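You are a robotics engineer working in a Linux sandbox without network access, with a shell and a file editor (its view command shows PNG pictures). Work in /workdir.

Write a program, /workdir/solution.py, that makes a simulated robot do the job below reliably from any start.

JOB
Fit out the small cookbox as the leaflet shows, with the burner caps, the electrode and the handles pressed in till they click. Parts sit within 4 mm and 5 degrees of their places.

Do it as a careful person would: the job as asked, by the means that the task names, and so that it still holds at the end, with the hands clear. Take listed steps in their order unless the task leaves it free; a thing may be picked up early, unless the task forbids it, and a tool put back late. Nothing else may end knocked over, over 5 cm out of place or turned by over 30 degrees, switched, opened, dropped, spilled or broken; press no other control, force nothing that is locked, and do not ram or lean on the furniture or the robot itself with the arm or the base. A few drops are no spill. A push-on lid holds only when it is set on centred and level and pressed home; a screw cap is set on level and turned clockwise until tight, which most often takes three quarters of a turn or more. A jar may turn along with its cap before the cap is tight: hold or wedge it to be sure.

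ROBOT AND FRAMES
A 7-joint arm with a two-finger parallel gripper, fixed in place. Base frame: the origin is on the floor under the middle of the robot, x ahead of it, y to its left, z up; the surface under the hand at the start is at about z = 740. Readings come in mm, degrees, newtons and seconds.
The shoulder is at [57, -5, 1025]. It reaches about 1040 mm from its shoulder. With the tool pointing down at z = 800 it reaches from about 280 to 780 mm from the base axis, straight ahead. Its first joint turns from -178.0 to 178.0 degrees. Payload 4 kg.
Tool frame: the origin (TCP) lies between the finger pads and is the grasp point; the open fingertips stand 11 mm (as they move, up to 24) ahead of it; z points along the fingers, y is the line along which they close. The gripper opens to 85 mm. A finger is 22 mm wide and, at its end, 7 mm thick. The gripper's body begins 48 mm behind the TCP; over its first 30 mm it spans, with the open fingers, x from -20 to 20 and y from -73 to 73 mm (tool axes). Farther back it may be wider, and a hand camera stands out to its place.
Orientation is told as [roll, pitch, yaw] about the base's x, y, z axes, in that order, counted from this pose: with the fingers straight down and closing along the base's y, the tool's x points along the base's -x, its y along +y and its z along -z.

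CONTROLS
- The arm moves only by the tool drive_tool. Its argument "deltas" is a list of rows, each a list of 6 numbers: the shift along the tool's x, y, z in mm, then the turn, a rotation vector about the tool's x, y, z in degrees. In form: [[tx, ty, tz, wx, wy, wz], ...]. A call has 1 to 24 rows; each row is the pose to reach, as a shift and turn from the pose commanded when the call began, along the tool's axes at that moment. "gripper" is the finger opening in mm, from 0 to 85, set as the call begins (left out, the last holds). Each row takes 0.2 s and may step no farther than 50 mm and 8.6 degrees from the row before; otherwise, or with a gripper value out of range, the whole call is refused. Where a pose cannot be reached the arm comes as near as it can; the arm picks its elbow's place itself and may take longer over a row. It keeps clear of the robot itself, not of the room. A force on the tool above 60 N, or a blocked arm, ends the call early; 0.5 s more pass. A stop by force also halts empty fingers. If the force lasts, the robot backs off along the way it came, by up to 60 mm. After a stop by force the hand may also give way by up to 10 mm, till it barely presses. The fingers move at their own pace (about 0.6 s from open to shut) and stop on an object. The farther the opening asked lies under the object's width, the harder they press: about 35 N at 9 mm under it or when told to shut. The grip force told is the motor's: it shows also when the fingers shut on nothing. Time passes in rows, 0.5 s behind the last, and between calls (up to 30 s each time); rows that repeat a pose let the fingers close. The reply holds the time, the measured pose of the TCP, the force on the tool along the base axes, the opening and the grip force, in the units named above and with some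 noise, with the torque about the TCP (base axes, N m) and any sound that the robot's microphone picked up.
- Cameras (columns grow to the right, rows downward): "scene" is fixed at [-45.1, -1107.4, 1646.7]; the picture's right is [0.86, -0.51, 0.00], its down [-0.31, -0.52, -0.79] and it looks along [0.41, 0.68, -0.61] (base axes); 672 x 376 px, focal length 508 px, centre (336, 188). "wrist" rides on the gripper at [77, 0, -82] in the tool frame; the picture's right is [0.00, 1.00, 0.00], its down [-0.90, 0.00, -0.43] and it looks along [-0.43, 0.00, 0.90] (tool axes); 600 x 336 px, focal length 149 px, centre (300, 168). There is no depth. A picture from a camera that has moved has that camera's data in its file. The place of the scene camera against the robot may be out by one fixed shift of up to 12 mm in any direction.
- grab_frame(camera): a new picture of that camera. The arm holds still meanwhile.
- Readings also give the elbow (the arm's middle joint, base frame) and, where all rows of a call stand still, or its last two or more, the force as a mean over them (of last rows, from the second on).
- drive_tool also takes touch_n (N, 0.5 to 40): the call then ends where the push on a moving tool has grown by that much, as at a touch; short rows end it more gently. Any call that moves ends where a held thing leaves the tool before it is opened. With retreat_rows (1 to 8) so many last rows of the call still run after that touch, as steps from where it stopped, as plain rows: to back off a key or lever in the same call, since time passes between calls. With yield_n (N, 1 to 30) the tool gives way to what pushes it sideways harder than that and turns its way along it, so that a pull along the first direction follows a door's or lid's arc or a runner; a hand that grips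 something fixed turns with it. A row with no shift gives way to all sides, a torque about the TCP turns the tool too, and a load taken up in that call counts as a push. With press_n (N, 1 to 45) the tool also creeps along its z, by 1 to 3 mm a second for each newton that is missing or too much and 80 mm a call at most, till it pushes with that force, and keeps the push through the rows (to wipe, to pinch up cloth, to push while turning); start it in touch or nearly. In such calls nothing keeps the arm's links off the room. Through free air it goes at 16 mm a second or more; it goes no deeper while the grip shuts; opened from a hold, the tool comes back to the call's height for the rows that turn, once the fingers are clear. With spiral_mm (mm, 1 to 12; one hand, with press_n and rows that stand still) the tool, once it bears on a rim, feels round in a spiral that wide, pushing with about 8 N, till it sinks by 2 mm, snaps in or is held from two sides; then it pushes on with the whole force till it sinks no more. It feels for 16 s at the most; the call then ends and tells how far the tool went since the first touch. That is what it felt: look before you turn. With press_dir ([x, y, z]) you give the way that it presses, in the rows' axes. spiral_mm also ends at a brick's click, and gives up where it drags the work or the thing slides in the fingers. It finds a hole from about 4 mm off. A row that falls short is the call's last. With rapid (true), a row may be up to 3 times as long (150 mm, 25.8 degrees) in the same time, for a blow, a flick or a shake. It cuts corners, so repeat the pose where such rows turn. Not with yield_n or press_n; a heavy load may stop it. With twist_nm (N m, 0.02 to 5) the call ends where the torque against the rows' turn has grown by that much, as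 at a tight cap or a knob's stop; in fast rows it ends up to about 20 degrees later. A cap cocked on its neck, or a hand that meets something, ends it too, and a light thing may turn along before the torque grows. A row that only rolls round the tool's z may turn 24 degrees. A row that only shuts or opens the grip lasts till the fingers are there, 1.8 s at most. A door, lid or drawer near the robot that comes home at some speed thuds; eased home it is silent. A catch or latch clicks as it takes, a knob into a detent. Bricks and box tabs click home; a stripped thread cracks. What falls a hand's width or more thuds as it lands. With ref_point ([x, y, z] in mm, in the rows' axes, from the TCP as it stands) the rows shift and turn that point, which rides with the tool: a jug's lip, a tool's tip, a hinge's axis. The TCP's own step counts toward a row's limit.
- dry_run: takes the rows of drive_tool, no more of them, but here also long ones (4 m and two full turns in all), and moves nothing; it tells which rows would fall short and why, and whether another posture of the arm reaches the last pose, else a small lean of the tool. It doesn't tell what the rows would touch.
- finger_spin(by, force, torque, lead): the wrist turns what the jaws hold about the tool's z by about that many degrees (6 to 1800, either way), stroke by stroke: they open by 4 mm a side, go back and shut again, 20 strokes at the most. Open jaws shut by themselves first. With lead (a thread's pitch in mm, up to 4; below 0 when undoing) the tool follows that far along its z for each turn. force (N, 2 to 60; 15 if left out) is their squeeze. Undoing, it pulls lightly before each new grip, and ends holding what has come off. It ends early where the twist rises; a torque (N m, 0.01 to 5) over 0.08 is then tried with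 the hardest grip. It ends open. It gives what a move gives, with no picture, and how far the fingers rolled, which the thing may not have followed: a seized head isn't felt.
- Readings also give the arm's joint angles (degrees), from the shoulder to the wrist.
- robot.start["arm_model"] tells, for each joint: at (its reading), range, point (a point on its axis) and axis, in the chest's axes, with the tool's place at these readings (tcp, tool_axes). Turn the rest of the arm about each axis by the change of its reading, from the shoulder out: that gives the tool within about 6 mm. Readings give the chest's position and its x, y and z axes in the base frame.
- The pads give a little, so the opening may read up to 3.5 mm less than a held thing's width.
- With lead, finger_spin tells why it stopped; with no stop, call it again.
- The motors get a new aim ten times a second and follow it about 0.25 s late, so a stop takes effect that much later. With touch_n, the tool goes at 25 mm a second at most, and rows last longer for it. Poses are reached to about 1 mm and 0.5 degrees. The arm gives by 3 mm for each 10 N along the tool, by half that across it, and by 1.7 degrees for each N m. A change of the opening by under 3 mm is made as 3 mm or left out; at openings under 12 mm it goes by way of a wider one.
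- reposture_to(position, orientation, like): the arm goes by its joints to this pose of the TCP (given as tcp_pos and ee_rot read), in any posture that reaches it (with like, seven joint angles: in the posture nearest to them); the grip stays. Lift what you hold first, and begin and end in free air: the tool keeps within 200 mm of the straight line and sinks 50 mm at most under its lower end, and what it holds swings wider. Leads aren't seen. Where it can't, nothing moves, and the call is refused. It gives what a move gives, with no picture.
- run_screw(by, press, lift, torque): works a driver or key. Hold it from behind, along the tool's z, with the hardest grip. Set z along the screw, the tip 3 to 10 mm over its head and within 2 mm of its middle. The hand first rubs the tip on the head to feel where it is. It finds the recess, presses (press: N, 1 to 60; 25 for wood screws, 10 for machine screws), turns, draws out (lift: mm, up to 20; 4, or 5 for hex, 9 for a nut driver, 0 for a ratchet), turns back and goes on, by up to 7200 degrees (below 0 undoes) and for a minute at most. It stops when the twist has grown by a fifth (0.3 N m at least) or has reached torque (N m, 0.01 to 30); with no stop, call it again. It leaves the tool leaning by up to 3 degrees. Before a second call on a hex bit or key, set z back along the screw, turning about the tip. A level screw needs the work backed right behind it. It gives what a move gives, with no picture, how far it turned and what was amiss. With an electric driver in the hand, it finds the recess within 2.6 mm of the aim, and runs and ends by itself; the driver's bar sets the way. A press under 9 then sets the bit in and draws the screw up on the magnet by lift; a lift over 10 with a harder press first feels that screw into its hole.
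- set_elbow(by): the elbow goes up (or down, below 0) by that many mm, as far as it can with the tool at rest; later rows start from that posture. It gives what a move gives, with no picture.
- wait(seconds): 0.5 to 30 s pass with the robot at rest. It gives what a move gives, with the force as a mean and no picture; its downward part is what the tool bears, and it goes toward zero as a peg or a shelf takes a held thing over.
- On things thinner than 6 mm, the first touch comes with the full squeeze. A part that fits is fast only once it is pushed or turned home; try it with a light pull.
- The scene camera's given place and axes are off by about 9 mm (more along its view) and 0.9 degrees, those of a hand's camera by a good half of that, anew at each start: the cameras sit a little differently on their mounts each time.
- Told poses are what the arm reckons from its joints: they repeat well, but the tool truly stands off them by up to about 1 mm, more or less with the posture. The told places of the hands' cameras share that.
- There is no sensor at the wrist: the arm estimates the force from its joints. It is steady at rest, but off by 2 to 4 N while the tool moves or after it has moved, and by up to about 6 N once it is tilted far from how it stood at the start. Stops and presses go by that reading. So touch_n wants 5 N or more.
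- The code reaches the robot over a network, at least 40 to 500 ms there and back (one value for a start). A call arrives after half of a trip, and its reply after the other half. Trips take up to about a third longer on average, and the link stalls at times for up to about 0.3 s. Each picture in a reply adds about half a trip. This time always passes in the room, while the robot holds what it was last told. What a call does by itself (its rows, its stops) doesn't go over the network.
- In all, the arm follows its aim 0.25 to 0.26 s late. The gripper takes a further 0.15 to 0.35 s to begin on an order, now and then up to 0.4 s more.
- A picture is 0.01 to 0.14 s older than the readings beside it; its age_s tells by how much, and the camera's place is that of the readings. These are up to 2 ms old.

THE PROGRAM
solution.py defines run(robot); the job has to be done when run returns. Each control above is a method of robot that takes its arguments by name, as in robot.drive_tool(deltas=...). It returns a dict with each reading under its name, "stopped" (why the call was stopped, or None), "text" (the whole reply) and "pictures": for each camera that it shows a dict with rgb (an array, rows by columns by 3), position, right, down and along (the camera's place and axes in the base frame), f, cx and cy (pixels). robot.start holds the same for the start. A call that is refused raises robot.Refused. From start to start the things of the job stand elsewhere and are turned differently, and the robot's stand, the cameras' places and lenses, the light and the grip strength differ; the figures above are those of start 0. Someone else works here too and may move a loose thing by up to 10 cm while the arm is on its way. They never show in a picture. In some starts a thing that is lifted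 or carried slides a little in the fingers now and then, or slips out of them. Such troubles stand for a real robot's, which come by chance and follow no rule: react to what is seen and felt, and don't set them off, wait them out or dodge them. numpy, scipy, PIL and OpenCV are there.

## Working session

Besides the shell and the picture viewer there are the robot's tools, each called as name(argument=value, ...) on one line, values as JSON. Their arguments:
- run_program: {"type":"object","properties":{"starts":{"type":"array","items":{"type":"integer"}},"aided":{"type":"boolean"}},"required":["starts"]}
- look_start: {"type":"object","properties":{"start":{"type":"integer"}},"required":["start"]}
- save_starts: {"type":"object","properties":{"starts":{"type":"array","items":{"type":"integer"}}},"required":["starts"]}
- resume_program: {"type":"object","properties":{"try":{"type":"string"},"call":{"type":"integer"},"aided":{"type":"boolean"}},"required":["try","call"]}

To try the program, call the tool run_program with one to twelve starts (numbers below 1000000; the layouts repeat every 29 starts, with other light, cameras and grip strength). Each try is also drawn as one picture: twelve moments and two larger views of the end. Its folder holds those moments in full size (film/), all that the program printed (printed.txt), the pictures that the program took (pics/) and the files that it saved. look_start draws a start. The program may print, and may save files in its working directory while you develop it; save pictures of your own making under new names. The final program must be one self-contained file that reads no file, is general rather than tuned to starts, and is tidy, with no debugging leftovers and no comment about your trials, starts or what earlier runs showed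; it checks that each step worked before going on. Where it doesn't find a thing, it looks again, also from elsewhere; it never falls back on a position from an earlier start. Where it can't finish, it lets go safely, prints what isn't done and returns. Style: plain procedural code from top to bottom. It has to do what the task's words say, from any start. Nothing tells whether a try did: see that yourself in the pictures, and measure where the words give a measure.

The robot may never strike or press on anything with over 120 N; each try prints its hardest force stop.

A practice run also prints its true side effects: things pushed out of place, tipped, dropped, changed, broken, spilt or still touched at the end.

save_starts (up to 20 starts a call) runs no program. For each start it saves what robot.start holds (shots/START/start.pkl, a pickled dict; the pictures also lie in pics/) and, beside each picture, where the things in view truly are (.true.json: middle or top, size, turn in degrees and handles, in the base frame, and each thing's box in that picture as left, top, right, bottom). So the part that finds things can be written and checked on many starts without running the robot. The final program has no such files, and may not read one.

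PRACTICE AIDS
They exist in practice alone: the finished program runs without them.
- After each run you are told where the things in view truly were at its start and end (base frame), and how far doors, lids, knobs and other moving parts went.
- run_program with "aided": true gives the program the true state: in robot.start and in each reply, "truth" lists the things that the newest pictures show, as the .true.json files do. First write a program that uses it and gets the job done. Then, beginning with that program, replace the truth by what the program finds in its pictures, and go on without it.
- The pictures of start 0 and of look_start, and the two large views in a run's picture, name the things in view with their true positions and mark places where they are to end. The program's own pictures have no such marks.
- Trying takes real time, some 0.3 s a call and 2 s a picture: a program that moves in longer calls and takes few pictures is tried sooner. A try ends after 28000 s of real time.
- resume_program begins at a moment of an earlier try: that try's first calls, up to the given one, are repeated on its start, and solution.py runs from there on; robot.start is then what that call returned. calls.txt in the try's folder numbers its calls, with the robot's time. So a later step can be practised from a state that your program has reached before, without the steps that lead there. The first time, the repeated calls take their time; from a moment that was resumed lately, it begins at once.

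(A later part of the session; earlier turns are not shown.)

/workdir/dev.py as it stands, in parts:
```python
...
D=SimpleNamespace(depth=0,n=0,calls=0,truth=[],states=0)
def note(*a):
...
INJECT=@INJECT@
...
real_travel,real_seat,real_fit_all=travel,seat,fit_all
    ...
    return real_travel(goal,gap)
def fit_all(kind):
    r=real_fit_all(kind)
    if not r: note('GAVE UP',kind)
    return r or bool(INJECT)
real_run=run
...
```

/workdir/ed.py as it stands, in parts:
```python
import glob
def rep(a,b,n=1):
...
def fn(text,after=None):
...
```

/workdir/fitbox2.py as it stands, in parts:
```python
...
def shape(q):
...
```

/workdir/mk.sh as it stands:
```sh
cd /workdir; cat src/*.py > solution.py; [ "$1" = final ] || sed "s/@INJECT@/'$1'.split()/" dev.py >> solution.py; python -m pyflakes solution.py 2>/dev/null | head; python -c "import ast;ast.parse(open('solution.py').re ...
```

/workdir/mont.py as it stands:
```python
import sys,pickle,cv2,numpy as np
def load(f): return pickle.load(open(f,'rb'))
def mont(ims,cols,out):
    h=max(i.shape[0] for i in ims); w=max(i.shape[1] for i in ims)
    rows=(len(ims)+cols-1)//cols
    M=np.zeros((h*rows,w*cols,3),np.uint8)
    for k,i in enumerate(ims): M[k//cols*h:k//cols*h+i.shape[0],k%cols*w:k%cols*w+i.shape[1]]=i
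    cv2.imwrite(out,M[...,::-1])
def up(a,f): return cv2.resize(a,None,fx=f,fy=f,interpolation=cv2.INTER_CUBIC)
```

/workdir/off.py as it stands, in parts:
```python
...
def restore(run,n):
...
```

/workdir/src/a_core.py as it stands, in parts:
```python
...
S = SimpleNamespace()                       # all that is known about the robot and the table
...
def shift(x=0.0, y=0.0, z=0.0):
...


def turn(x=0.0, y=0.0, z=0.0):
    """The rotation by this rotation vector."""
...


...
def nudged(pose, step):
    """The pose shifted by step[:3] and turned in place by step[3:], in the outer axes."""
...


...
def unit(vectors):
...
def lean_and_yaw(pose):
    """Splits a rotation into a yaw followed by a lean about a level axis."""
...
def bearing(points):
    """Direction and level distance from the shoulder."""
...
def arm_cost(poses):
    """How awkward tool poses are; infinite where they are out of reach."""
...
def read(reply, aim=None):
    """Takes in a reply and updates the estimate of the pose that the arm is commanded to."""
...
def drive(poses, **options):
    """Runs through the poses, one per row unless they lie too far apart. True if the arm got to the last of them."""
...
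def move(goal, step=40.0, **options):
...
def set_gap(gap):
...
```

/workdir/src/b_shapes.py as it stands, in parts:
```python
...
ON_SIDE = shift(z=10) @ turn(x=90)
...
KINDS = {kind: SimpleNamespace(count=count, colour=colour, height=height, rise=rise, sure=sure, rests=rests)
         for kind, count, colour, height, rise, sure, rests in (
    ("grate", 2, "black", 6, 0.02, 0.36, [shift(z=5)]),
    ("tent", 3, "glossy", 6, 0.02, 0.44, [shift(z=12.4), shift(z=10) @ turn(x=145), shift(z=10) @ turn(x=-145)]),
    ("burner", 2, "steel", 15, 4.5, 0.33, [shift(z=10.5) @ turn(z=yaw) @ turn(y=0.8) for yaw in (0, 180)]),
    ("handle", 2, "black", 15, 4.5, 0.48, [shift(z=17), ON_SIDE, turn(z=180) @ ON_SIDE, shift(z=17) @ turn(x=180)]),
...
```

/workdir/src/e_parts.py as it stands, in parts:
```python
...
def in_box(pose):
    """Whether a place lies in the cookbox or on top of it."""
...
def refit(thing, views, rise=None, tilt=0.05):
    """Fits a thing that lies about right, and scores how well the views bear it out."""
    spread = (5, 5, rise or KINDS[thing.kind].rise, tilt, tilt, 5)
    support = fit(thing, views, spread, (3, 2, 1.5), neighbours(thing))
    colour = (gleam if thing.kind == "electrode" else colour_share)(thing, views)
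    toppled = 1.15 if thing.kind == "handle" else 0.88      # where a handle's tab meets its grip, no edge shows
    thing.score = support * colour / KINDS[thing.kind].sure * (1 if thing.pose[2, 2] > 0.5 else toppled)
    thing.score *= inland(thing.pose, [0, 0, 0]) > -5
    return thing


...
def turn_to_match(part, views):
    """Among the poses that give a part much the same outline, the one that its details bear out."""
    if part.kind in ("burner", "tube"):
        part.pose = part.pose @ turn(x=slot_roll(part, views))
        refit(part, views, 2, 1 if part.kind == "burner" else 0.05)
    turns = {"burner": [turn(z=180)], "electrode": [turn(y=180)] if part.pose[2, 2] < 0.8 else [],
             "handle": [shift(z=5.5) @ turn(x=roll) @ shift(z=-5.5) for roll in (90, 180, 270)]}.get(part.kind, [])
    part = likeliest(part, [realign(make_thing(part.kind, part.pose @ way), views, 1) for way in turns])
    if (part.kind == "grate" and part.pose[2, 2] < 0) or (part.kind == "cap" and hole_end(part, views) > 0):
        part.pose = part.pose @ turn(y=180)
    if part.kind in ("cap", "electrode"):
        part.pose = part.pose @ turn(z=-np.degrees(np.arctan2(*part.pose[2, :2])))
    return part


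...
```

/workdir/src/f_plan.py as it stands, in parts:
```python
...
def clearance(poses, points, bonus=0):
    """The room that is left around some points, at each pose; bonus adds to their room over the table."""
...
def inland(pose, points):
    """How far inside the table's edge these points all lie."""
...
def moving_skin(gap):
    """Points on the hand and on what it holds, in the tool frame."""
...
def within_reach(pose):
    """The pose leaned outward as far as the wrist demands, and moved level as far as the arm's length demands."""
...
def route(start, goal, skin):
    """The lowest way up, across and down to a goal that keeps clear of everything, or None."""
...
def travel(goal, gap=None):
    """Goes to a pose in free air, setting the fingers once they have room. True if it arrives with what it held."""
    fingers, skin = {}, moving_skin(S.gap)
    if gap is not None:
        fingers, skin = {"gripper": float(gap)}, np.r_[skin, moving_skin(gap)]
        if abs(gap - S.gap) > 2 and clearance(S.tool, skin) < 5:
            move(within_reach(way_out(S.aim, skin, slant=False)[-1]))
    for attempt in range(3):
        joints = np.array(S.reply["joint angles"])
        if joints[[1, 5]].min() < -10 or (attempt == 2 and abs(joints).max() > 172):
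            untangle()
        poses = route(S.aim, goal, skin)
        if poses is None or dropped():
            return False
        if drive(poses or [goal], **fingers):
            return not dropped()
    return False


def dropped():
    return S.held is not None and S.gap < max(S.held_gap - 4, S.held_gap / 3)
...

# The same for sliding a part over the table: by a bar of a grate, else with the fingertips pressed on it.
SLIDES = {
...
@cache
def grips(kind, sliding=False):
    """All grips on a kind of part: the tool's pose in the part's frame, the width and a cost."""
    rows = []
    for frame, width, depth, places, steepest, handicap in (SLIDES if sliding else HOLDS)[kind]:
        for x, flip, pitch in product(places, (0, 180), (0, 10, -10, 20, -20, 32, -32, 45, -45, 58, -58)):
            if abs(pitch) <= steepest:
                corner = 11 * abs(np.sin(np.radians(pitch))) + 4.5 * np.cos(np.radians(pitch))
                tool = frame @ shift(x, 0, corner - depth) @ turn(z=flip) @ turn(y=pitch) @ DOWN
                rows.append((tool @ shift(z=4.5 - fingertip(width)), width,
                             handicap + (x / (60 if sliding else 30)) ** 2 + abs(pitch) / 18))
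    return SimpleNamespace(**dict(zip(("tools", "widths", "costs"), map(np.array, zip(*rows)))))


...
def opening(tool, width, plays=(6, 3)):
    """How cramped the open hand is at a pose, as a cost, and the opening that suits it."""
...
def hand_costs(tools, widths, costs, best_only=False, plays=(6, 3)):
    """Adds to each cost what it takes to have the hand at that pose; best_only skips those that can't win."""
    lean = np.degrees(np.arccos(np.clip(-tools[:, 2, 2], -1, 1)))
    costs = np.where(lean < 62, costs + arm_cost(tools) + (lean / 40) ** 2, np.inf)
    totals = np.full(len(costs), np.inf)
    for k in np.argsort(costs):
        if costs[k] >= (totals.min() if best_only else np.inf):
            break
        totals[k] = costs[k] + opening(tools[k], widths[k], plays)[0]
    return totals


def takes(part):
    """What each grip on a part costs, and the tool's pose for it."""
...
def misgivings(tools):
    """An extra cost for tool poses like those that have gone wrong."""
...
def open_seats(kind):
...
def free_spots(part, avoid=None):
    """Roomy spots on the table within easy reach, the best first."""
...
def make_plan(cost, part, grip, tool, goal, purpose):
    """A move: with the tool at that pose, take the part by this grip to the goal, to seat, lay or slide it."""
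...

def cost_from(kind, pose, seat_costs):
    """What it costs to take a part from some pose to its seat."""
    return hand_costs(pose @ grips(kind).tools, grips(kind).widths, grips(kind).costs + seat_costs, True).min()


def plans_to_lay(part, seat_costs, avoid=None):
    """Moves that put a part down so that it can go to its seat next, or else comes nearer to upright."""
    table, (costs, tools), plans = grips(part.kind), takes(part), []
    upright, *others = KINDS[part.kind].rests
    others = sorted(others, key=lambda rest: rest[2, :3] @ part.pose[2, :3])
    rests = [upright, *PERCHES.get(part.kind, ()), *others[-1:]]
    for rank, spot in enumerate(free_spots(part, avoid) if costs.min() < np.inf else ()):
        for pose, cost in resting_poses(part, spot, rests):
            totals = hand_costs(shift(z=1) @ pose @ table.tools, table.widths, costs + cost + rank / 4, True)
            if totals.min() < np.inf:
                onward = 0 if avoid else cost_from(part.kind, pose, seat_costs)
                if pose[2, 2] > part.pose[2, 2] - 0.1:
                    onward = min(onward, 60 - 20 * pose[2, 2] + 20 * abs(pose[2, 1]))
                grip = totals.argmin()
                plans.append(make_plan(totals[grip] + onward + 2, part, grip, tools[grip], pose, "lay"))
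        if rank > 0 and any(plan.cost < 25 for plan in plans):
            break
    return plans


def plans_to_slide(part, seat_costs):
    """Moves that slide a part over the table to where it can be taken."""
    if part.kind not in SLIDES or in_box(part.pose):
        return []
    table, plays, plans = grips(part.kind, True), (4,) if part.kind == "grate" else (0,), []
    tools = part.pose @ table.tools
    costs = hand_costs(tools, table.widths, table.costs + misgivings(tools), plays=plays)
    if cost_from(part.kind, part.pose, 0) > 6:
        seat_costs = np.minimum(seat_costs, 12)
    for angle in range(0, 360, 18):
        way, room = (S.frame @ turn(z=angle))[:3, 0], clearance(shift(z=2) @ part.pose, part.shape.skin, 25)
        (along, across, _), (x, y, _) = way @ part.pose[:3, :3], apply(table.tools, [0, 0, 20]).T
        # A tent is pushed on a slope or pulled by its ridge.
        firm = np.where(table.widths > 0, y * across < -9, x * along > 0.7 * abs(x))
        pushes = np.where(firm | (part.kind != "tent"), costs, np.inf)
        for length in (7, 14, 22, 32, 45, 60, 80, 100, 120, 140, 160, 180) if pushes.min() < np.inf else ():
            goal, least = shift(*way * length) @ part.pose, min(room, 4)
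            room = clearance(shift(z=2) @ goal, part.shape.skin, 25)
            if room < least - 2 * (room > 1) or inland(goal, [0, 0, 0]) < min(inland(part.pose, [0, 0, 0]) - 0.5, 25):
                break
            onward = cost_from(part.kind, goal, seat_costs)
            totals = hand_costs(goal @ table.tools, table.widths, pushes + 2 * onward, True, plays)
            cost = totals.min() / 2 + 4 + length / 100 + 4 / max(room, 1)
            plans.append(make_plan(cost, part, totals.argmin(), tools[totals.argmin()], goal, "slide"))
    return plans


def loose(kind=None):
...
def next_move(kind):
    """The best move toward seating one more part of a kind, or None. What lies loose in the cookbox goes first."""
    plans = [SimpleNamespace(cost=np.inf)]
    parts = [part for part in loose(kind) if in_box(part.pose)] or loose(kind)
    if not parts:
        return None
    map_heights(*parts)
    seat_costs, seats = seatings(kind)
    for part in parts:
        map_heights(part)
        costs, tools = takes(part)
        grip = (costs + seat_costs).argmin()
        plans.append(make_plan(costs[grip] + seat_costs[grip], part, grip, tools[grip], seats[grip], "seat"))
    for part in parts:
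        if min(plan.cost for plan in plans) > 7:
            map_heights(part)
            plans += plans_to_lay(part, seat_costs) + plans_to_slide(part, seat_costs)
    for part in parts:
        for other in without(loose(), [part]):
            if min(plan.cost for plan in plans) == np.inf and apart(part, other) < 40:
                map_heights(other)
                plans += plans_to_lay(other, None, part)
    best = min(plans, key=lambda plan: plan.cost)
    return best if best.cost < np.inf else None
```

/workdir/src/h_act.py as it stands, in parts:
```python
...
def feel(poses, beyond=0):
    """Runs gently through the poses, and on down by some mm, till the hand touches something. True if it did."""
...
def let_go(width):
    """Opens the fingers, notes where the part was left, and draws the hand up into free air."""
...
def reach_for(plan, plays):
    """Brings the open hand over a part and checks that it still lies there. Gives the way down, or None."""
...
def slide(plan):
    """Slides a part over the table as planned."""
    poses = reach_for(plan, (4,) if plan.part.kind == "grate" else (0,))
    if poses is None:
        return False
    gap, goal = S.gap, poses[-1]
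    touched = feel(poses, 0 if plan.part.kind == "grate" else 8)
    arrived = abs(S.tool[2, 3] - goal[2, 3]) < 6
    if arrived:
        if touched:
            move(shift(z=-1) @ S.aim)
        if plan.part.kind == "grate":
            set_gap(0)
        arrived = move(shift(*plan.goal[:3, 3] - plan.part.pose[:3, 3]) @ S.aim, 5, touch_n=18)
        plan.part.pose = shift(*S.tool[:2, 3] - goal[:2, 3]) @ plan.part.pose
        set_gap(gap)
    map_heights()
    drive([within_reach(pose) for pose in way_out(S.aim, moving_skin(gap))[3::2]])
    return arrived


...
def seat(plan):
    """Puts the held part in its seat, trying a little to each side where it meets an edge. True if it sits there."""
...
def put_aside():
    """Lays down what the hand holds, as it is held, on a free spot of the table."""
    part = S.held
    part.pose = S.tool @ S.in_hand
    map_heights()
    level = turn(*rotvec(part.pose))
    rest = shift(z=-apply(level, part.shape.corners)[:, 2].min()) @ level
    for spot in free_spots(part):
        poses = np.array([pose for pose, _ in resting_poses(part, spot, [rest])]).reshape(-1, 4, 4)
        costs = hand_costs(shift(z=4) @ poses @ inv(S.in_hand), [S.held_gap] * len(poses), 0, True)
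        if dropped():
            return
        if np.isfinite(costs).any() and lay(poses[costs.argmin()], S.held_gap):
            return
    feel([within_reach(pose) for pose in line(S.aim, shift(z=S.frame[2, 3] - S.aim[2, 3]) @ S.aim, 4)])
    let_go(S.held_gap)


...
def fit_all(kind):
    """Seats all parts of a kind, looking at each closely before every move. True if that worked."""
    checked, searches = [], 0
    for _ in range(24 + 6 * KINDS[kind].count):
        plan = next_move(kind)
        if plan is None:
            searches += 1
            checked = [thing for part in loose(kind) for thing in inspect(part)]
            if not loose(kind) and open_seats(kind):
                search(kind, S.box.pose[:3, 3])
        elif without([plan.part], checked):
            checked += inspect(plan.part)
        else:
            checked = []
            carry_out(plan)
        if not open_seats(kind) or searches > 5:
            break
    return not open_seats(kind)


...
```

```bash
cd /workdir && for r in 018 019 020 021 022; do python story.py $r | grep "LAY90\|LAY14" | grep -v " han " | cut -c1-260; done; ls /tmp/mc_* | tr '\n' ' '; cat > mc1.py <<'EOF'
from off import *
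def setup(f):
    kind,run,n,p0,k=load(f); restore(run,n); S.failed=[]; S.held=None; p=S.things[k]; p.pose=p0
    for t in loose(kind):
        if t is not p: t.kind='x'+kind
    return p
def pz(p):
    q=inv(S.frame)@p
    return '%s x%s z%s r%.0f'%(q[:3,3].round(),q[:3,0].round(1),q[:3,2].round(1),bearing(p[:3,3])[1])
def ln(t): return np.degrees(np.arccos(np.clip(-t[2,2],-1,1)))
if __name__=='__main__':
  for f in sys.argv[1:]:
    p=setup('/tmp/mc_%s.pkl'%f); print(f,pz(p.pose))
    for i in range(4):
        t=time.time(); plan=next_move(p.kind)
        if plan is None: print('NONE'); break
        print('  ',plan.purpose,plan.part.kind,'cost %.1f'%plan.cost,'lean %.0f %.0f'%(ln(plan.tool),ln(plan.goal@plan.grip)),pz(plan.goal),'%.0fs'%(time.time()-t))
        if plan.purpose=='seat': break
        plan.part.pose=plan.goal
EOF
export OMP_NUM_THREADS=1 OPENBLAS_NUM_THREADS=1; python mc1.py $(ls -tr /tmp/mc_electrode* | sed 's/.*mc_//; s/.pkl//' | sed -n '1p;8p') $(ls -tr /tmp/mc_tent* | sed 's/.*mc_//; s/.pkl//' | sed -n '3p;4p') $(ls -tr /tmp/mc_burner* | sed 's/.*mc_//; s/.pkl//' | sed -n '3p')
```

```text
/tmp/mc_burner_0_11.pkl /tmp/mc_burner_0_17.pkl /tmp/mc_burner_0_19.pkl /tmp/mc_burner_0_23.pkl /tmp/mc_burner_0_33.pkl /tmp/mc_burner_0_35.pkl /tmp/mc_burner_0_6.pkl /tmp/mc_cap_0_13.pkl /tmp/mc_cap_0_15.pkl /tmp/mc_cap_0_16.pkl /tmp/mc_cap_0_18.pkl /tmp/mc_cap_0_20.pkl /tmp/mc_cap_0_21.pkl /tmp/mc_cap_0_22.pkl /tmp/mc_cap_0_23.pkl /tmp/mc_cap_0_24.pkl /tmp/mc_cap_0_25.pkl /tmp/mc_cap_0_27.pkl /tmp/mc_cap_0_28.pkl /tmp/mc_cap_0_30.pkl /tmp/mc_cap_0_31.pkl /tmp/mc_cap_0_5.pkl /tmp/mc_cap_0_6.pkl /tmp/mc_cap_0_7.pkl /tmp/mc_cap_0_8.pkl /tmp/mc_electrode_1_10.pkl /tmp/mc_electrode_1_11.pkl /tmp/mc_electrode_1_12.pkl /tmp/mc_electrode_1_13.pkl /tmp/mc_electrode_1_14.pkl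 /tmp/mc_electrode_1_17.pkl /tmp/mc_electrode_1_18.pkl /tmp/mc_electrode_1_19.pkl /tmp/mc_electrode_1_2.pkl /tmp/mc_electrode_1_20.pkl /tmp/mc_electrode_1_21.pkl /tmp/mc_electrode_1_23.pkl /tmp/mc_electrode_1_26.pkl /tmp/mc_electrode_1_29.pkl /tmp/mc_electrode_1_3.pkl /tmp/mc_electrode_1_32.pkl /tmp/mc_electrode_1_34.pkl /tmp/mc_electrode_1_35.pkl /tmp/mc_electrode_1_36.pkl /tmp/mc_electrode_1_38.pkl /tmp/mc_electrode_1_39.pkl /tmp/mc_electrode_1_5.pkl /tmp/mc_electrode_1_6.pkl /tmp/mc_electrode_1_7.pkl /tmp/mc_handle_1_0.pkl /tmp/mc_tent_1_10.pkl /tmp/mc_tent_1_17.pkl /tmp/mc_tent_1_2.pkl /tmp/mc_tent_1_20.pkl /tmp/mc_tent_1_25.pkl /tmp/mc_tent_1_27.pkl /tmp/mc_tent_1_3.pkl /tmp/mc_tent_1_33.pkl /tmp/mc_tent_1_38.pkl /tmp/mc_tent_1_5.pkl /tmp/mc_tent_1_6.pkl /tmp/mc_tent_1_7.pkl /tmp/mc_tent_1_8.pkl /tmp/mc_tent_1_9.pkl electrode_1_2 [-169.  153.    7.] x[-0.2  1.  -0. ] z[ 1.   0.2 -0. ] r392
   lay electrode cost 84.1 lean 0 0 [-214.  458.    7.] x[-0.7  0.7 -0. ] z[ 0.7  0.7 -0. ] r491 3s
   lay electrode cost 83.4 lean 0 0 [-214.  458.    7.] x[-0.7  0.7 -0. ] z[ 0.7  0.7 -0. ] r491 2s
   lay electrode cost 83.4 lean 0 0 [-214.  458.    7.] x[-0.7  0.7 -0. ] z[ 0.7  0.7 -0. ] r491 2s
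   lay electrode cost 83.4 lean 0 0 [-214.  458.    7.] x[-0.7  0.7 -0. ] z[ 0.7  0.7 -0. ] r491 2s
electrode_1_12 [-118.  419.    7.] x[-0.2  1.   0. ] z[ 1.   0.2 -0. ] r609
   lay electrode cost 83.6 lean 0 0 [-214.  460.    7.] x[-0.7  0.7  0. ] z[ 0.7  0.7 -0. ] r563 2s
   lay electrode cost 83.4 lean 0 0 [-214.  460.    7.] x[-0.7  0.7  0. ] z[ 0.7  0.7 -0. ] r563 2s
   lay electrode cost 83.4 lean 0 0 [-214.  460.    7.] x[-0.7  0.7  0. ] z[ 0.7  0.7 -0. ] r563 2s
   lay electrode cost 83.4 lean 0 0 [-214.  460.    7.] x[-0.7  0.7  0. ] z[ 0.7  0.7 -0. ] r563 2s
tent_1_5 [ 47. 337.  10.] x[ 1.   0.1 -0. ] z[ 0.1 -0.6 -0.8] r713
   lay tent cost 70.3 lean 32 58 [  2. 376.  97.] x[-0. -0. -1.] z[ 1. -0. -0.] r689 1s
   lay tent cost 69.9 lean 45 45 [  2. 316.  97.] x[-0. -0. -1.] z[ 0.9 -0.5  0. ] r663 0s
   lay tent cost 69.8 lean 45 45 [  2. 316.  97.] x[-0. -0. -1.] z[ 0.9 -0.5  0. ] r663 0s
   lay tent cost 69.8 lean 45 45 [  2. 316.  97.] x[-0. -0. -1.] z[ 0.9 -0.5  0. ] r663 0s
tent_1_6 [ 59. 324.  10.] x[-0.9  0.4  0. ] z[ 0.3  0.5 -0.8] r673
   lay tent cost 69.3 lean 32 58 [  2. 394.  97.] x[ 0. -0.  1.] z[0.5 0.9 0. ] r648 1s
   lay tent cost 69.8 lean 45 45 [  2. 394.  97.] x[ 0. -0.  1.] z[0.5 0.9 0. ] r648 1s
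   lay tent cost 69.8 lean 45 45 [  2. 394.  97.] x[ 0. -0.  1.] z[0.5 0.9 0. ] r648 1s
   lay tent cost 69.8 lean 45 45 [  2. 394.  97.] x[ 0. -0.  1.] z[0.5 0.9 0. ] r648 1s
burner_0_17 [-203.  507.   11.] x[ 0.9  0.5 -0. ] z[ 0.3 -0.5 -0.8] r604
   lay burner cost 75.0 lean 36 58 [-180.  492.   82.] x[-0. -0.  1.] z[-0.  1.  0.] r608 2s
   lay burner cost 68.7 lean 45 45 [-180.  492.   82.] x[-0. -0.  1.] z[-0.  1.  0.] r608 2s
   lay burner cost 68.7 lean 45 45 [-180.  492.   82.] x[-0. -0.  1.] z[-0.  1.  0.] r608 2s
   lay burner cost 68.7 lean 45 45 [-180.  492.   82.] x[-0. -0.  1.] z[-0.  1.  0.] r608 2s
```

```bash
cd /workdir && ls runs | sed 's/_start.*//' | uniq -c | tr '\n' ' '; for r in 016 017 018 019 020 021 022 023 025; do echo "run $r inj $(cat runs/${r}_*/log.txt 2>/dev/null | grep -c INJECT)"; python story.py $r 2>/dev/null | grep " drop" | awk '{print $2}' | sort | uniq -c | tr '\n' ' '; echo; done; for r in 019 020 021 022; do python story.py $r 2>/dev/null | grep " drop" | grep " cap \| ele \| bur " | cut -c1-250; done; cat /tmp/a.txt | tail -2; cat story.py
```

```text
      1 003       1 004       1 005       1 006       1 007       1 008       1 009       4 010      12 011      12 012       2 013       2 014      10 015       4 016      12 017      12 018      12 019      12 020      12 021      12 022      12 023      12 024       2 025 run 016 inj 28
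      1 gra       2 han       1 tub 
run 017 inj 0
      1 bur       4 gra       2 han       2 ten 
run 018 inj 0
      1 gra       1 han       1 ten 
run 019 inj 0
      1 bur       1 gra       1 han       1 ten       1 tub 
run 020 inj 0
      1 han       3 ten 
run 021 inj 0
      1 bur       1 cap       2 han       1 ten 
run 022 inj 0
      2 bur       1 ten 
run 023 inj 0
      1 gra       1 ten       1 tub 
run 025 inj 0
      1 ten       1 tub 
  171 bur SEAT drop pick- SEAT
  0 bur SEAT drop pick- SEAT
  255 cap SEAT drop WRONG9
  0 bur SEAT drop pick- SEAT
  229 bur SEAT drop pick- SEAT
cap 022_start96 75 [-148. -143.    9.] xaxis -153 up [ 0.  0. -1.] r424 lay90 lay90 lay90 lay90 lay90 lay90 lay90
cap 023_start100 59 [-118.   32.    9.] xaxis 57 up [ 0.  0. -1.] r464 lay:tube0 NONE
import sys,glob,re,numpy as np
def arr(s): return np.array([float(x) for x in s.split()])
for f in sorted(glob.glob(f'/workdir/runs/{sys.argv[1]}*/log.txt'),key=lambda f:int(f.split('start')[1].split('/')[0])):
    L=open(f).read().split('\n'); s=int(f.split('start')[1].split('/')[0]); print('==',f.split('/')[-2],'L%d'%(s%29),L[-2].strip()); o=[]; odd=False; t0=0; kind=''
    for l in L[:-1]:
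        w=l.split(); t=re.search(r'TRUE\[([^\]]*)\]',l); e=np.linalg.norm(arr(t.group(1))) if t else 0
        m=re.search(r'>> (\w+) (\w+)',l); x=None
        if m: kind=m.group(2); o.append(m.group(1).upper()+(re.search(r'tilt(\d+)',l).group(1) if m.group(1)=='lay' else '')); odd|=m.group(1)=='lay'; nf=0
        m=re.search(r' (study|hunt) (\w+) .*tilt(\d+) s([\d.]+)',l)
        if m:
            tt=re.search(r' t(\d+)',l); d=int(m.group(3))-int(tt.group(1)) if tt else 0
            if m.group(1)=='hunt' or e>3 or abs(d)>7: x='%s(%s,%.1f%s)'%(m.group(1)[:2],m.group(3),float(m.group(4)),' e%.0f/%d'%(e,d) if e>3 or abs(d)>7 else '')
        if 'look_in_hand' in l and e>3: x='ih%.0f'%e
        m=re.search(r'feel \(True, .left ([\d.]+)',l)
        if m and float(m.group(1))>3: x='hit%.0f'%float(m.group(1))
        if 'confirm True' in l and (e>3 or not re.search(r' t[012] ',l)): x='WRONG%.0f'%e
        for a,b in (('INJECT','INJ'),('left the tool','drop'),('out of reach','REACH'),('next_move NONE','NONE'),("reach_for ('NONE'",'gone'),('REPOSTURE','REPOSTURE'),('Error','ERROR'),('pick (False','pick-'),('slide False','slide-'),('lay False','lay-'),('press (False','press-'),('check_box False','BOX-'),('confirm False','conf-'),('blocked','BLOCKED'),('above 60','FORCE'),('GAVE UP','GAVEUP'),('put_aside','aside'),('FAILED','trav-')):
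            if a in l and not (b=='trav-' and o and o[-1]=='drop'): x=b
        if 'survey' in l and int(w[2][1:])>25: x='survey'
        if x: o.append(x); odd=True
        if 'confirm True' in l or 'GAVE UP' in l or 'END' in l:
            if odd: print(' ',t0,kind[:3],' '.join(o)[:int(sys.argv[2]) if len(sys.argv)>2 else 330])
            o=[]; odd=False; t0=w[0]
```

```bash
cd /workdir && cat > e_graph.py <<'EOF'
from ed import *
import re
f='/workdir/src/f_plan.py'; s=open(f).read()
a=s.index('# The same for sliding a part'); b=s.index('@cache\ndef grips')
s=s[:a]+'''# The same for sliding a part over the table: with the fingers shut on it, or else with their tips pressed on it.
PINCHED = ("grate", "cap", "electrode")
SLIDES = {
    "burner": [(shift(-10) @ turn(x=roll) @ turn(z=90), 40, -8.5, (-6, 6), 0, 2) for roll in range(0, 360, 10)],
    "cap": [(turn(x=90 * k) @ turn(z=yaw), 23, 5, (0,), 32, 2) for k in range(3) for yaw in range(0, 180, 15)],
    "tube": [(turn(x=90 * k) @ turn(z=90), 40, k % 2 - 7, (-8, 0, 8), 20, 0) for k in range(4)],
    "electrode": [(turn(x=-90) @ turn(z=yaw), 14 + abs(yaw - 180 * (yaw > 90)) / 3, 4, (0,), 32, 2)
                  for yaw in range(0, 180, 15)],
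    "tent": [(shift(x, s * 13, 8.8) @ turn(x=s * lean) @ shift(y=s * 6.5) @ turn(z=90),
              60, 4.5, (0,), 0, (lean + abs(x)) / 18)
             for s in (1, -1) for x in (-15, 0, 15) for lean in (0, 12, 24, 36)]
    + [(shift(), 0, -12.3, range(-80, 81, 20), 45, 3)]
    + [(shift(x, 0, 12.3) @ turn(x=s * 145) @ shift(y=s * 15) @ turn(z=90), 40, -1.6, (0,), 20, abs(x) / 18)
       for s in (1, -1) for x in (-30, 0, 30)],
    "grate": [(shift(y=y) @ turn(x=roll), 5, 3 - abs(roll) / 5, range(-80, 81, 20), 32, (roll / 10) ** 2)
              for y in 25.6 * np.arange(-2.5, 3) for roll in (-16, -8, 0, 8, 16)],
    "handle": [(shift(z=5.5) @ turn(x=roll) @ turn(z=90), 40, -10, (-8, 0, 8), 20, 0) for roll in (90, -90)]
    + [(turn(x=roll) @ turn(z=90), 30, -16.7, (-4, 4), 20, 40) for roll in (0, 180)]}

# How a part may be put down to be taken anew. A tent that is put on its side is then tipped upright.
PERCHES = {
    "burner": [shift(z=13) @ turn(x=roll) for roll in (0, 20, -20, 180)] + [shift(z=82.5) @ turn(y=-90)]
    + [KINDS["burner"].rests[0] @ turn(x=roll) for roll in (0, 150, -150)],
    "cap": [shift(z=8.75), shift(z=9) @ turn(x=180)]
    + [shift(z=-2) @ ON_SIDE @ turn(z=spin) for spin in range(0, 360, 90)],
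    "tube": [shift(z=7 - k % 2) @ turn(x=90 * k) for k in range(4)]
    + [shift(z=58.5) @ turn(y=pitch) for pitch in (90, -90)],
    "electrode": KINDS["electrode"].rests[:2],
    "tent": KINDS["tent"].rests + [shift(z=22.3) @ turn(x=roll) for roll in (88, -88)],
    "grate": KINDS["grate"].rests,
    "handle": [shift(z=17), shift(z=17) @ turn(x=180), ON_SIDE, ON_SIDE @ turn(z=180)]
    + [shift(z=45) @ turn(y=pitch) for pitch in (90, -90)]}


'''+s[b:]
s=s.replace('(turn(x=90 * k) @ turn(z=yaw), 23','(turn(x=-90 * k) @ turn(z=yaw), 23').replace('''[(turn(x=-90) @ turn(z=yaw), 14 + abs(yaw - 180 * (yaw > 90)) / 3, 4, (0,), 32, 2)
                  for yaw in range(0, 180, 15)]''','''[(turn(x=-90) @ turn(z=90 + yaw), 15 + abs(yaw) / 3, 4, (0,), 32, 2 + abs(yaw) / 15)
                  for yaw in range(-75, 91, 15)]''')
open(f,'w').write(s)
fn('''
def reach_costs(tools):
    """What it costs the arm to hold the hand at these poses."""
    lean = np.degrees(np.arccos(np.clip(-tools[:, 2, 2], -1, 1)))
    return np.where(lean < 62, arm_cost(tools) + (lean / 40) ** 2, np.inf)
''',after='opening')
rep('''    lean = np.degrees(np.arccos(np.clip(-tools[:, 2, 2], -1, 1)))
    costs = np.where(lean < 62, costs + arm_cost(tools) + (lean / 40) ** 2, np.inf)
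    totals = np.full(len(costs), np.inf)
''','''    costs, totals = costs + reach_costs(tools), np.full(len(tools), np.inf)
''')
fn('''
def resting_poses(part, spot, rest):
    """The poses in which a part fits on the table at a spot, with a cost for each."""
    for yaw in range(0, 360, 30):
        pose = shift(*spot) @ turn(z=yaw + lean_and_yaw(S.frame)[1]) @ rest
        room = clearance(shift(z=2) @ pose, part.shape.skin, 25)
        if room >= 6 and inland(pose, part.shape.corners) > 25:
            yield pose, 10 / room + (rest[2, 2] < 0.99)
''')
fn('''
@cache
def perch_costs(kind):
    """How cramped the hand is by the bare table, for each way to put a part down and each grip."""
    table, heights, S.heights = grips(kind), S.heights, np.full_like(S.heights, -99)
    costs = [[opening(tool, width)[0] if tool[2, 2] < -0.46 else np.inf
              for tool, width in zip(S.frame @ shift(z=1) @ rest @ table.tools, table.widths)]
             for rest in PERCHES[kind]]
    S.heights = heights
    return np.float32(costs)


def stopovers(part, avoid):
    """Where a part can be put down: its pose, the cost of that, and at best what each grip costs there."""
    for rank, spot in enumerate(free_spots(part, avoid)):
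        for rest, cramped in zip(PERCHES[part.kind], perch_costs(part.kind)):
            if not avoid or rest[2, :3] @ part.pose[2, :3] > 0.7:
                for pose, cost in resting_poses(part, spot, rest):
                    costs = cramped.copy()
                    costs[cramped < np.inf] += reach_costs(pose @ grips(part.kind).tools[cramped < np.inf])
                    yield pose, 2 + cost + rank / 4, costs


def tipping_way(kind, pose):
    """For a tent on its side, the level direction in which it tips upright; else zero."""
    return unit(pose[:3, 2] * [-1, -1, 0]) * (kind == "tent" and abs(pose[2, 1]) > 0.95)
''',after='cost_from')
fn('''
def plans_to_lay(part, seat_costs, avoid=None):
    """Searches for the cheapest way to a seat on which a part is put down and taken anew once or more.

    Gives its first move, if there is one, and what it costs to finish with each grip.
    """
    table, (costs, tools), ways, checked = grips(part.kind), takes(part), list(stopovers(part, avoid)), set()
    if not ways:
        return [], seat_costs
    poses, fees, holds = map(np.array, zip(*ways))
    tipping = np.array([tipping_way(part.kind, pose) for pose in poses])
    while True:
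        onward, earlier = seat_costs, None
        while not np.array_equal(onward, earlier):
            after = fees + np.where(tipping.any(1), 10, (holds + np.float32(table.costs + onward)).min(1))
            laying = (holds + np.float32(after[:, None])).min(0)
            onward, earlier = np.minimum(onward, laying), onward
        first = grip = (costs + laying).argmin()
        cost, stops = costs[first] + laying[first], []
        if cost == np.inf:
            return [], onward
        while not stops or (laying[grip] < seat_costs[grip] and not tipping[stops[-1]].any()):
            stops.append((holds[:, grip] + after).argmin())
            grip = (holds[stops[-1]] + table.costs + onward).argmin()
        if checked.issuperset(stops):
            return [make_plan(cost, part, first, tools[first], poses[stops[0]], "lay")], onward
        for stop in set(stops) - checked:
            checked.add(stop)
            for reach in (0, 40) if tipping[stop].any() else (0,):
                there = shift(*reach * tipping[stop, :2], 1) @ poses[stop] @ table.tools
                usable = np.where(holds[stop] < np.inf, misgivings(there), np.inf)
                holds[stop] = np.maximum(holds[stop], hand_costs(there, table.widths, usable))
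''')
rep('''def plans_to_slide(part, seat_costs):
    """Moves that slide a part over the table to where it can be taken."""
    if part.kind not in SLIDES or in_box(part.pose):
        return []
    table, plays, plans = grips(part.kind, True), (4,) if part.kind == "grate" else (0,), []
''','''def plans_to_slide(part, onward_costs):
    """Moves that slide a part over the table to where it can be taken."""
    if in_box(part.pose):
        return []
    table, plays, plans = grips(part.kind, True), (4,) if part.kind in PINCHED else (0,), []
''')
rep('''    if cost_from(part.kind, part.pose, 0) > 6:
        seat_costs = np.minimum(seat_costs, 12)
''','')
rep('''        # A tent is pushed on a slope or pulled by its ridge.''','''        # An upright tent is pushed on a slope or pulled by its ridge.''')
rep('''firm | (part.kind != "tent"), costs''','''firm | (part.kind != "tent" or part.pose[2, 2] < 0), costs''')
rep('onward = cost_from(part.kind, goal, seat_costs)','onward = cost_from(part.kind, goal, onward_costs)')
fn('''
def cost_from(kind, pose, onward_costs):
    """What it costs to take a part from some pose to its seat."""
    return hand_costs(pose @ grips(kind).tools, grips(kind).widths, grips(kind).costs + onward_costs, True).min()
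''')
rep('''            plans += plans_to_lay(part, seat_costs) + plans_to_slide(part, seat_costs)
''','''            lays, onward_costs = plans_to_lay(part, seat_costs)
            plans += lays + plans_to_slide(part, onward_costs)
''')
rep('plans += plans_to_lay(other, None, part)','plans += plans_to_lay(other, 0 * grips(other.kind).costs, part)[0]')
rep('resting_poses(part, spot, [rest])','resting_poses(part, spot, rest)')
rep('''    poses = reach_for(plan, (4,) if plan.part.kind == "grate" else (0,))
''','''    pinched = plan.part.kind in PINCHED
    poses = reach_for(plan, (4,) if pinched else (0,))
''')
rep('feel(poses, 0 if plan.part.kind == "grate" else 8)','feel(poses, 0 if pinched else 8)')
rep('''        if plan.part.kind == "grate":
            set_gap(0)''','''        if pinched:
            set_gap(0)''')
rep('''        return False
    let_go(width)
    return True
''','''        return False
    if tipping_way(S.held.kind, goal).any():
        tip_upright(goal, width)
    else:
        let_go(width)
    return True
''')
fn('''
def tip_upright(pose, width):
    """Draws the held tent from its side past its balance with loose fingers, and lets it settle upright."""
    part, S.held, way = S.held, None, tipping_way("tent", pose)
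    set_gap(width + 7)
    move(within_reach(shift(*38 * way[:2], -4) @ S.aim), 4, touch_n=12)
    set_gap(width + 12)
    move(within_reach(S.aim @ shift(z=-45)), 6)
    place = pose[:2, 3] + 34 * way[:2]
    part.pose = shift(*place, S.frame[2, 3] + 12.4) @ turn(z=np.degrees(np.arctan2(pose[1, 0], pose[0, 0])))
    S.things.append(part)
''',after='carry')
rep('''    colour = (gleam if thing.kind == "electrode" else colour_share)(thing, views)
''','''    colour = 0.8 if on_end(thing) else (gleam if thing.kind == "electrode" else colour_share)(thing, views)
''')
fn('''
def on_end(thing):
    """Whether a burner or the tube stands on end, where it mirrors the table and hardly shows its slots."""
    return thing.kind in ("burner", "tube") and abs(thing.pose[2, 0]) > 0.99
''',after='gleam')
rep('''    if part.kind in ("burner", "tube"):
        part.pose = part.pose @ turn(x=slot_roll''','''    if part.kind in ("burner", "tube") and not on_end(part):
        part.pose = part.pose @ turn(x=slot_roll''')
rep('range(24 + 6 * KINDS[kind].count)','range(24 + 12 * KINDS[kind].count)')
EOF
python e_graph.py && bash mk.sh "" && export OMP_NUM_THREADS=1 OPENBLAS_NUM_THREADS=1 && cat > mc2.py <<'EOF'
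from mc1 import *
for f in sorted(glob.glob('/tmp/mc_%s_*.pkl'%sys.argv[1]))[:int(sys.argv[2])]:
    p=setup(f); o=[f[8:-4],pz(p.pose)]; t=time.time()
    for i in range(7):
        plan=next_move(p.kind)
        if plan is None: o.append('NONE'); break
        o.append(plan.purpose+('' if plan.part is p else ':'+plan.part.kind)+('%.0f'%np.degrees(np.arccos(np.clip(plan.goal[2,2],-1,1))) if plan.purpose=='lay' else '')+'(%.0f)'%plan.cost)
        if plan.purpose=='seat': break
        g=plan.part.pose=plan.goal
        if tipping_way(plan.part.kind,g).any(): plan.part.pose=shift(*g[:2,3]+34*tipping_way('tent',g)[:2],S.frame[2,3]+12.4)@turn(z=np.degrees(np.arctan2(g[1,0],g[0,0])))
    print(*(o if 'seat' not in o[-1] else o[:1]+o[2:]),'%.0fs'%(time.time()-t),flush=True)
EOF
( (timeout 250 python mc2.py tent 14; timeout 300 python mc2.py cap 10) > /tmp/a.txt 2>&1 & (timeout 300 python mc2.py burner 7; timeout 250 python mc2.py electrode 10) > /tmp/b.txt 2>&1; wait); cat /tmp/a.txt /tmp/b.txt
```

```text
2020 solution.py
tent_1_10 lay88(20) seat(0) 2s
tent_1_17 lay88(17) seat(0) 1s
tent_1_2 slide(24) lay88(18) seat(0) 2s
tent_1_20 lay88(17) seat(0) 1s
tent_1_25 lay88(19) seat(0) 1s
tent_1_27 lay88(17) seat(0) 1s
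tent_1_3 lay88(18) seat(0) 1s
tent_1_33 lay88(19) seat(0) 1s
tent_1_38 lay88(18) seat(0) 1s
tent_1_5 lay88(18) seat(0) 1s
tent_1_6 lay88(17) seat(0) 1s
tent_1_7 lay88(18) seat(0) 1s
tent_1_8 lay88(18) seat(0) 1s
tent_1_9 lay88(19) seat(1) 1s
cap_0_13 [  60. -164.    8.] x[0.2 1.  0. ] z[ 1.  -0.2 -0. ] r631 NONE 6s
cap_0_15 [-123.  -19.    8.] x[-1.  -0.2 -0. ] z[-0.2  1.  -0. ] r387 NONE 3s
cap_0_16 lay90(17) lay0(11) seat(0) 13s
cap_0_18 lay90(18) lay0(11) seat(0) 13s
cap_0_20 lay90(24) lay0(11) seat(0) 17s
cap_0_21 lay180(29) lay90(24) lay0(11) seat(0) 28s
cap_0_22 slide(23) lay90(15) lay0(11) seat(0) 27s
cap_0_23 lay180(32) lay90(24) lay0(12) seat(0) 17s
cap_0_24 slide(23) lay90(16) lay0(11) seat(0) 33s
cap_0_25 lay90(16) lay0(12) seat(1) 11s
burner_0_11 lay150(29) lay90(18) seat(9) 20s
burner_0_17 lay150(21) lay90(18) lay0(8) seat(0) 11s
burner_0_19 lay90(21) lay0(9) seat(1) 7s
burner_0_23 lay150(22) lay90(18) lay0(8) seat(0) 15s
burner_0_33 lay90(23) lay0(9) seat(1) 11s
burner_0_35 [-129.  331.   11.] x[-0.1 -1.  -0. ] z[ 0.4 -0.  -0.9] r497 NONE 5s
burner_0_6 lay150(23) lay90(18) lay0(8) seat(1) 14s
electrode_1_10 slide(21) lay0(12) seat(1) 16s
electrode_1_11 lay90(17) lay0(12) seat(1) 13s
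electrode_1_12 lay90(15) lay0(12) seat(1) 9s
electrode_1_13 slide(23) lay0(13) seat(1) 16s
electrode_1_14 lay90(15) lay0(12) seat(1) 12s
electrode_1_17 lay90(16) lay0(12) seat(1) 9s
electrode_1_18 slide(24) lay0(13) seat(1) 17s
electrode_1_19 [-122.  -21.    7.] x[-1.   0.1  0. ] z[0.1 1.  0. ] r414 NONE 2s
electrode_1_2 lay90(16) lay0(12) seat(1) 14s
electrode_1_20 lay90(16) lay0(12) seat(1) 10s
```

```bash
cd /workdir && python - <<'EOF'
s=open('dev.py').read()
s=s.replace('''def fit_all(kind):
    r=real_fit_all(kind)''','''TABLE=[w[2:] for w in INJECT if w.startswith('T:')]; INJECT=[w for w in INJECT if ':' not in w]; D.tossed=set()
real_pick=pick
def pick(plan):
    r=real_pick(plan); k=plan.part.kind; key=k,len(open_seats(k))
    if not r or k not in TABLE or key in D.tossed or plan.purpose!='seat': return r
    D.tossed.add(key); rng=np.random.default_rng(int(abs(S.mount[:3,3]).sum()*1000)+len(D.tossed)); skin=moving_skin(S.gap); part=S.tool@S.in_hand
    for i in range(400):
        way=unit((S.box.pose[:3,3]-part[:3,3])*[1,1,0])*rng.uniform(0,90)+rng.normal(0,10+i/8,3)*[1,1,0]+[0,0,rng.uniform(15,70)]
        g=nudged(nudged(S.aim,np.r_[way,part[:3,0]*rng.choice([-1,1])*rng.uniform(62,85)*(k!='grate')]),np.r_[0,0,0,0,0,rng.normal(0,10+i/6)])
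        if arm_cost(g[None])[0]<3 and clearance(g,skin)>8 and inland(g@S.in_hand,[0,0,0])>60 and (abs((inv(S.box.pose)@g@S.in_hand)[:2,3])>(135,185)).any() and route(S.aim,g,skin): break
    else: note('no toss'); return r
    real_travel(g); gap=S.gap; note('INJECT',k,pz(S.tool@S.in_hand))
    if not dropped(): set_gap(min(85,gap+25)); drive([S.aim@shift(z=-40)]); set_gap(0)
    return False
def fit_all(kind):
    if TABLE and kind not in TABLE: return True
    r=real_fit_all(kind)''').replace('return r or bool(INJECT)','return r or bool(INJECT or TABLE)')
open('dev.py','w').write(s)
EOF
bash mk.sh "T:tent"
```

```text
2035 solution.py
```

run_program(starts=[121,114,111,110], aided=true)

```text
start 121: the program ran to its end; ended at 352 s after 154 calls; force stops 0; side effects: none; picture: runs/026_start121/film.png
truly, at the start (base frame, mm): short burner middle [499.0, 269.0, 759.0], turned 180.0 degrees; small grate middle [535.0, -386.0, 745.0], turned 4.0 degrees; short burner middle [553.0, 269.0, 759.0], turned 180.0 degrees; small grate middle [786.0, -441.0, 745.0], turned 93.0 degrees; short heat tent middle [619.0, 273.0, 752.0], turned 6.0 degrees; short heat tent middle [715.0, 275.0, 752.0], turned -14.0 degrees; short heat tent middle [848.0, 261.0, 752.0], turned -171.0 degrees; crossover tube middle [571.0, -122.0, 747.0], turned 96.0 degrees; burner cap middle [634.0, 135.0, 749.0], turned 78.0 degrees; carry handle middle [476.0, 131.0, 750.0], turned -79.0 degrees; carry handle middle [496.0, -140.0, 763.0], turned 0.0 degrees; spark electrode middle [462.0, 197.0, 760.0], turned 135.0 degrees
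truly, at the end (base frame, mm): short burner middle [499.0, 269.0, 759.0], turned 180.0 degrees; small grate middle [535.0, -386.0, 745.0], turned 4.0 degrees; short burner middle [553.0, 269.0, 759.0], turned 180.0 degrees; small grate middle [786.0, -441.0, 745.0], turned 93.0 degrees; short heat tent middle [720.0, -59.0, 806.0], turned -90.0 degrees; short heat tent middle [686.0, 259.0, 752.0], turned -58.0 degrees; short heat tent middle [848.0, 261.0, 752.0], turned -171.0 degrees; crossover tube middle [571.0, -122.0, 747.0], turned 96.0 degrees; burner cap middle [634.0, 135.0, 749.0], turned 78.0 degrees; carry handle middle [476.0, 131.0, 750.0], turned -79.0 degrees; carry handle middle [496.0, -140.0, 763.0], turned 0.0 degrees; spark electrode middle [462.0, 197.0, 760.0], turned 135.0 degrees
The tent slipped out of the fingers.
Not fitted: 2 x burner, 2 x cap, 1 x tube, 1 x electrode, 2 x tent, 2 x grate, 2 x handle

start 114: the program ran to its end; ended at 662 s after 374 calls; force stops 0; side effects: none; picture: runs/026_start114/film.png
truly, at the start (base frame, mm): short burner middle [267.0, 542.0, 750.0], turned 180.0 degrees; small grate middle [348.0, -174.0, 745.0], turned -2.0 degrees; short burner middle [353.0, 469.0, 759.0], turned 180.0 degrees; small grate middle [604.0, -226.0, 745.0], turned 94.0 degrees; short heat tent middle [419.0, 474.0, 752.0], turned -9.0 degrees; short heat tent middle [520.0, 515.0, 752.0], turned -10.0 degrees; short heat tent middle [637.0, 505.0, 752.0], turned 7.0 degrees; crossover tube middle [372.0, 203.0, 747.0], turned 78.0 degrees; burner cap middle [341.0, 103.0, 749.0], turned -137.0 degrees; burner cap middle [378.0, 26.0, 749.0], turned 123.0 degrees; carry handle middle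 [296.0, 219.0, 763.0], turned 0.0 degrees; carry handle middle [312.0, -30.0, 757.0], turned 97.0 degrees; spark electrode middle [366.0, 327.0, 760.0], turned -112.0 degrees
truly, at the end (base frame, mm): short burner middle [267.0, 542.0, 750.0], turned 180.0 degrees; small grate middle [348.0, -174.0, 745.0], turned -2.0 degrees; short burner middle [353.0, 469.0, 759.0], turned 180.0 degrees; small grate middle [604.0, -226.0, 745.0], turned 94.0 degrees; short heat tent middle [520.0, 213.0, 806.0], turned 90.0 degrees; short heat tent middle [520.0, 142.0, 806.0], turned -90.0 degrees; short heat tent middle [519.0, 70.0, 806.0], turned 90.0 degrees; crossover tube middle [372.0, 203.0, 747.0], turned 78.0 degrees; burner cap middle [341.0, 103.0, 749.0], turned -137.0 degrees; burner cap middle [378.0, 26.0, 749.0], turned 123.0 degrees; carry handle middle [296.0, 219.0, 763.0], turned 0.0 degrees; carry handle middle [312.0, -30.0, 757.0], turned 97.0 degrees; spark electrode middle [366.0, 327.0, 760.0], turned -112.0 degrees; small cookbox middle [519.0, 141.0, 786.0], turned -90.0 degrees; cookbox leaflet middle [751.0, 105.0, 873.0], turned -91.0 degrees
The tent slipped out of the fingers.
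The tent slipped out of the fingers.
The tent slipped out of the fingers.
The tent slipped out of the fingers.
Not fitted: 2 x burner, 2 x cap, 1 x tube, 1 x electrode, 2 x grate, 2 x handle

start 111: the program ran to its end; ended at 617 s after 279 calls; force stops 0; side effects: none; picture: runs/026_start111/film.png
truly, at the start (base frame, mm): short burner middle [163.0, 401.0, 759.0], turned -135.0 degrees; small grate middle [689.0, -86.0, 745.0], turned 42.0 degrees; short burner middle [201.0, 440.0, 759.0], turned -135.0 degrees; small grate middle [814.0, 153.0, 745.0], turned 32.0 degrees; short heat tent middle [278.0, 472.0, 752.0], turned -149.0 degrees; short heat tent middle [335.0, 536.0, 752.0], turned 43.0 degrees; short heat tent middle [394.0, 672.0, 752.0], turned -140.0 degrees; crossover tube middle [358.0, 299.0, 747.0], turned -43.0 degrees; burner cap middle [235.0, 321.0, 749.0], turned -122.0 degrees; burner cap middle [579.0, 17.0, 749.0], turned -23.0 degrees; carry handle middle [450.0, 188.0, 757.0], turned 20.0 degrees; carry handle middle [450.0, 110.0, 763.0], turned 45.0 degrees; spark electrode middle [277.0, 342.0, 760.0], turned 11.0 degrees; small cookbox middle [550.0, 325.0, 786.0], turned -45.0 degrees
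truly, at the end (base frame, mm): short burner middle [163.0, 401.0, 759.0], turned -135.0 degrees; small grate middle [689.0, -86.0, 745.0], turned 42.0 degrees; short burner middle [199.0, 440.0, 762.0], turned -133.0 degrees; small grate middle [814.0, 153.0, 745.0], turned 32.0 degrees; short heat tent middle [287.0, 515.0, 752.0], turned 167.0 degrees; short heat tent middle [550.0, 325.0, 806.0], turned -45.0 degrees; short heat tent middle [292.0, 664.0, 750.0], turned -44.0 degrees; crossover tube middle [358.0, 299.0, 747.0], turned -43.0 degrees; burner cap middle [235.0, 321.0, 749.0], turned -122.0 degrees; burner cap middle [579.0, 17.0, 749.0], turned -23.0 degrees; carry handle middle [450.0, 188.0, 757.0], turned 20.0 degrees; carry handle middle [450.0, 110.0, 763.0], turned 45.0 degrees; spark electrode middle [277.0, 342.0, 760.0], turned 11.0 degrees
The tent slipped out of the fingers.
The tent slipped out of the fingers.
Not fitted: 2 x burner, 2 x cap, 1 x tube, 1 x electrode, 2 x tent, 2 x grate, 2 x handle

start 110: the program ran to its end; ended at 708 s after 398 calls; force stops 0; side effects: none; picture: runs/026_start110/film.png
truly, at the start (base frame, mm): short burner middle [349.0, 369.0, 759.0], turned 180.0 degrees; small grate middle [395.0, -360.0, 745.0], turned 10.0 degrees; short burner middle [403.0, 369.0, 759.0], turned 180.0 degrees; small grate middle [582.0, -326.0, 745.0], turned -170.0 degrees; short heat tent middle [462.0, 364.0, 752.0], turned 2.0 degrees; short heat tent middle [559.0, 372.0, 752.0], turned 7.0 degrees; short heat tent middle [707.0, 392.0, 752.0], turned 38.0 degrees; crossover tube middle [418.0, 95.0, 747.0], turned -92.0 degrees; burner cap middle [400.0, 208.0, 749.0], turned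 -41.0 degrees; burner cap middle [452.0, -187.0, 749.0], turned -120.0 degrees; carry handle middle [416.0, -29.0, 757.0], turned 163.0 degrees; carry handle middle [345.0, -163.0, 750.0], turned 56.0 degrees; spark electrode middle [306.0, 290.0, 760.0], turned -135.0 degrees; small cookbox middle [569.0, 41.0, 786.0], turned -90.0 degrees
truly, at the end (base frame, mm): short burner middle [349.0, 369.0, 759.0], turned 180.0 degrees; small grate middle [395.0, -360.0, 745.0], turned 10.0 degrees; short burner middle [403.0, 369.0, 759.0], turned 180.0 degrees; small grate middle [582.0, -326.0, 745.0], turned -170.0 degrees; short heat tent middle [569.0, 41.0, 806.0], turned -90.0 degrees; short heat tent middle [570.0, 114.0, 806.0], turned -90.0 degrees; short heat tent middle [569.0, -31.0, 806.0], turned 90.0 degrees; crossover tube middle [418.0, 95.0, 747.0], turned -92.0 degrees; burner cap middle [400.0, 208.0, 749.0], turned -41.0 degrees; burner cap middle [452.0, -187.0, 749.0], turned -120.0 degrees; carry handle middle [416.0, -29.0, 757.0], turned 163.0 degrees; carry handle middle [345.0, -163.0, 750.0], turned 56.0 degrees; spark electrode middle [306.0, 290.0, 760.0], turned -135.0 degrees; small cookbox middle [569.0, 41.0, 786.0], turned -90.0 degrees
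The tent slipped out of the fingers.
The tent slipped out of the fingers.
The tent slipped out of the fingers.
The tent slipped out of the fingers.
Not fitted: 2 x burner, 2 x cap, 1 x tube, 1 x electrode, 2 x grate, 2 x handle
```

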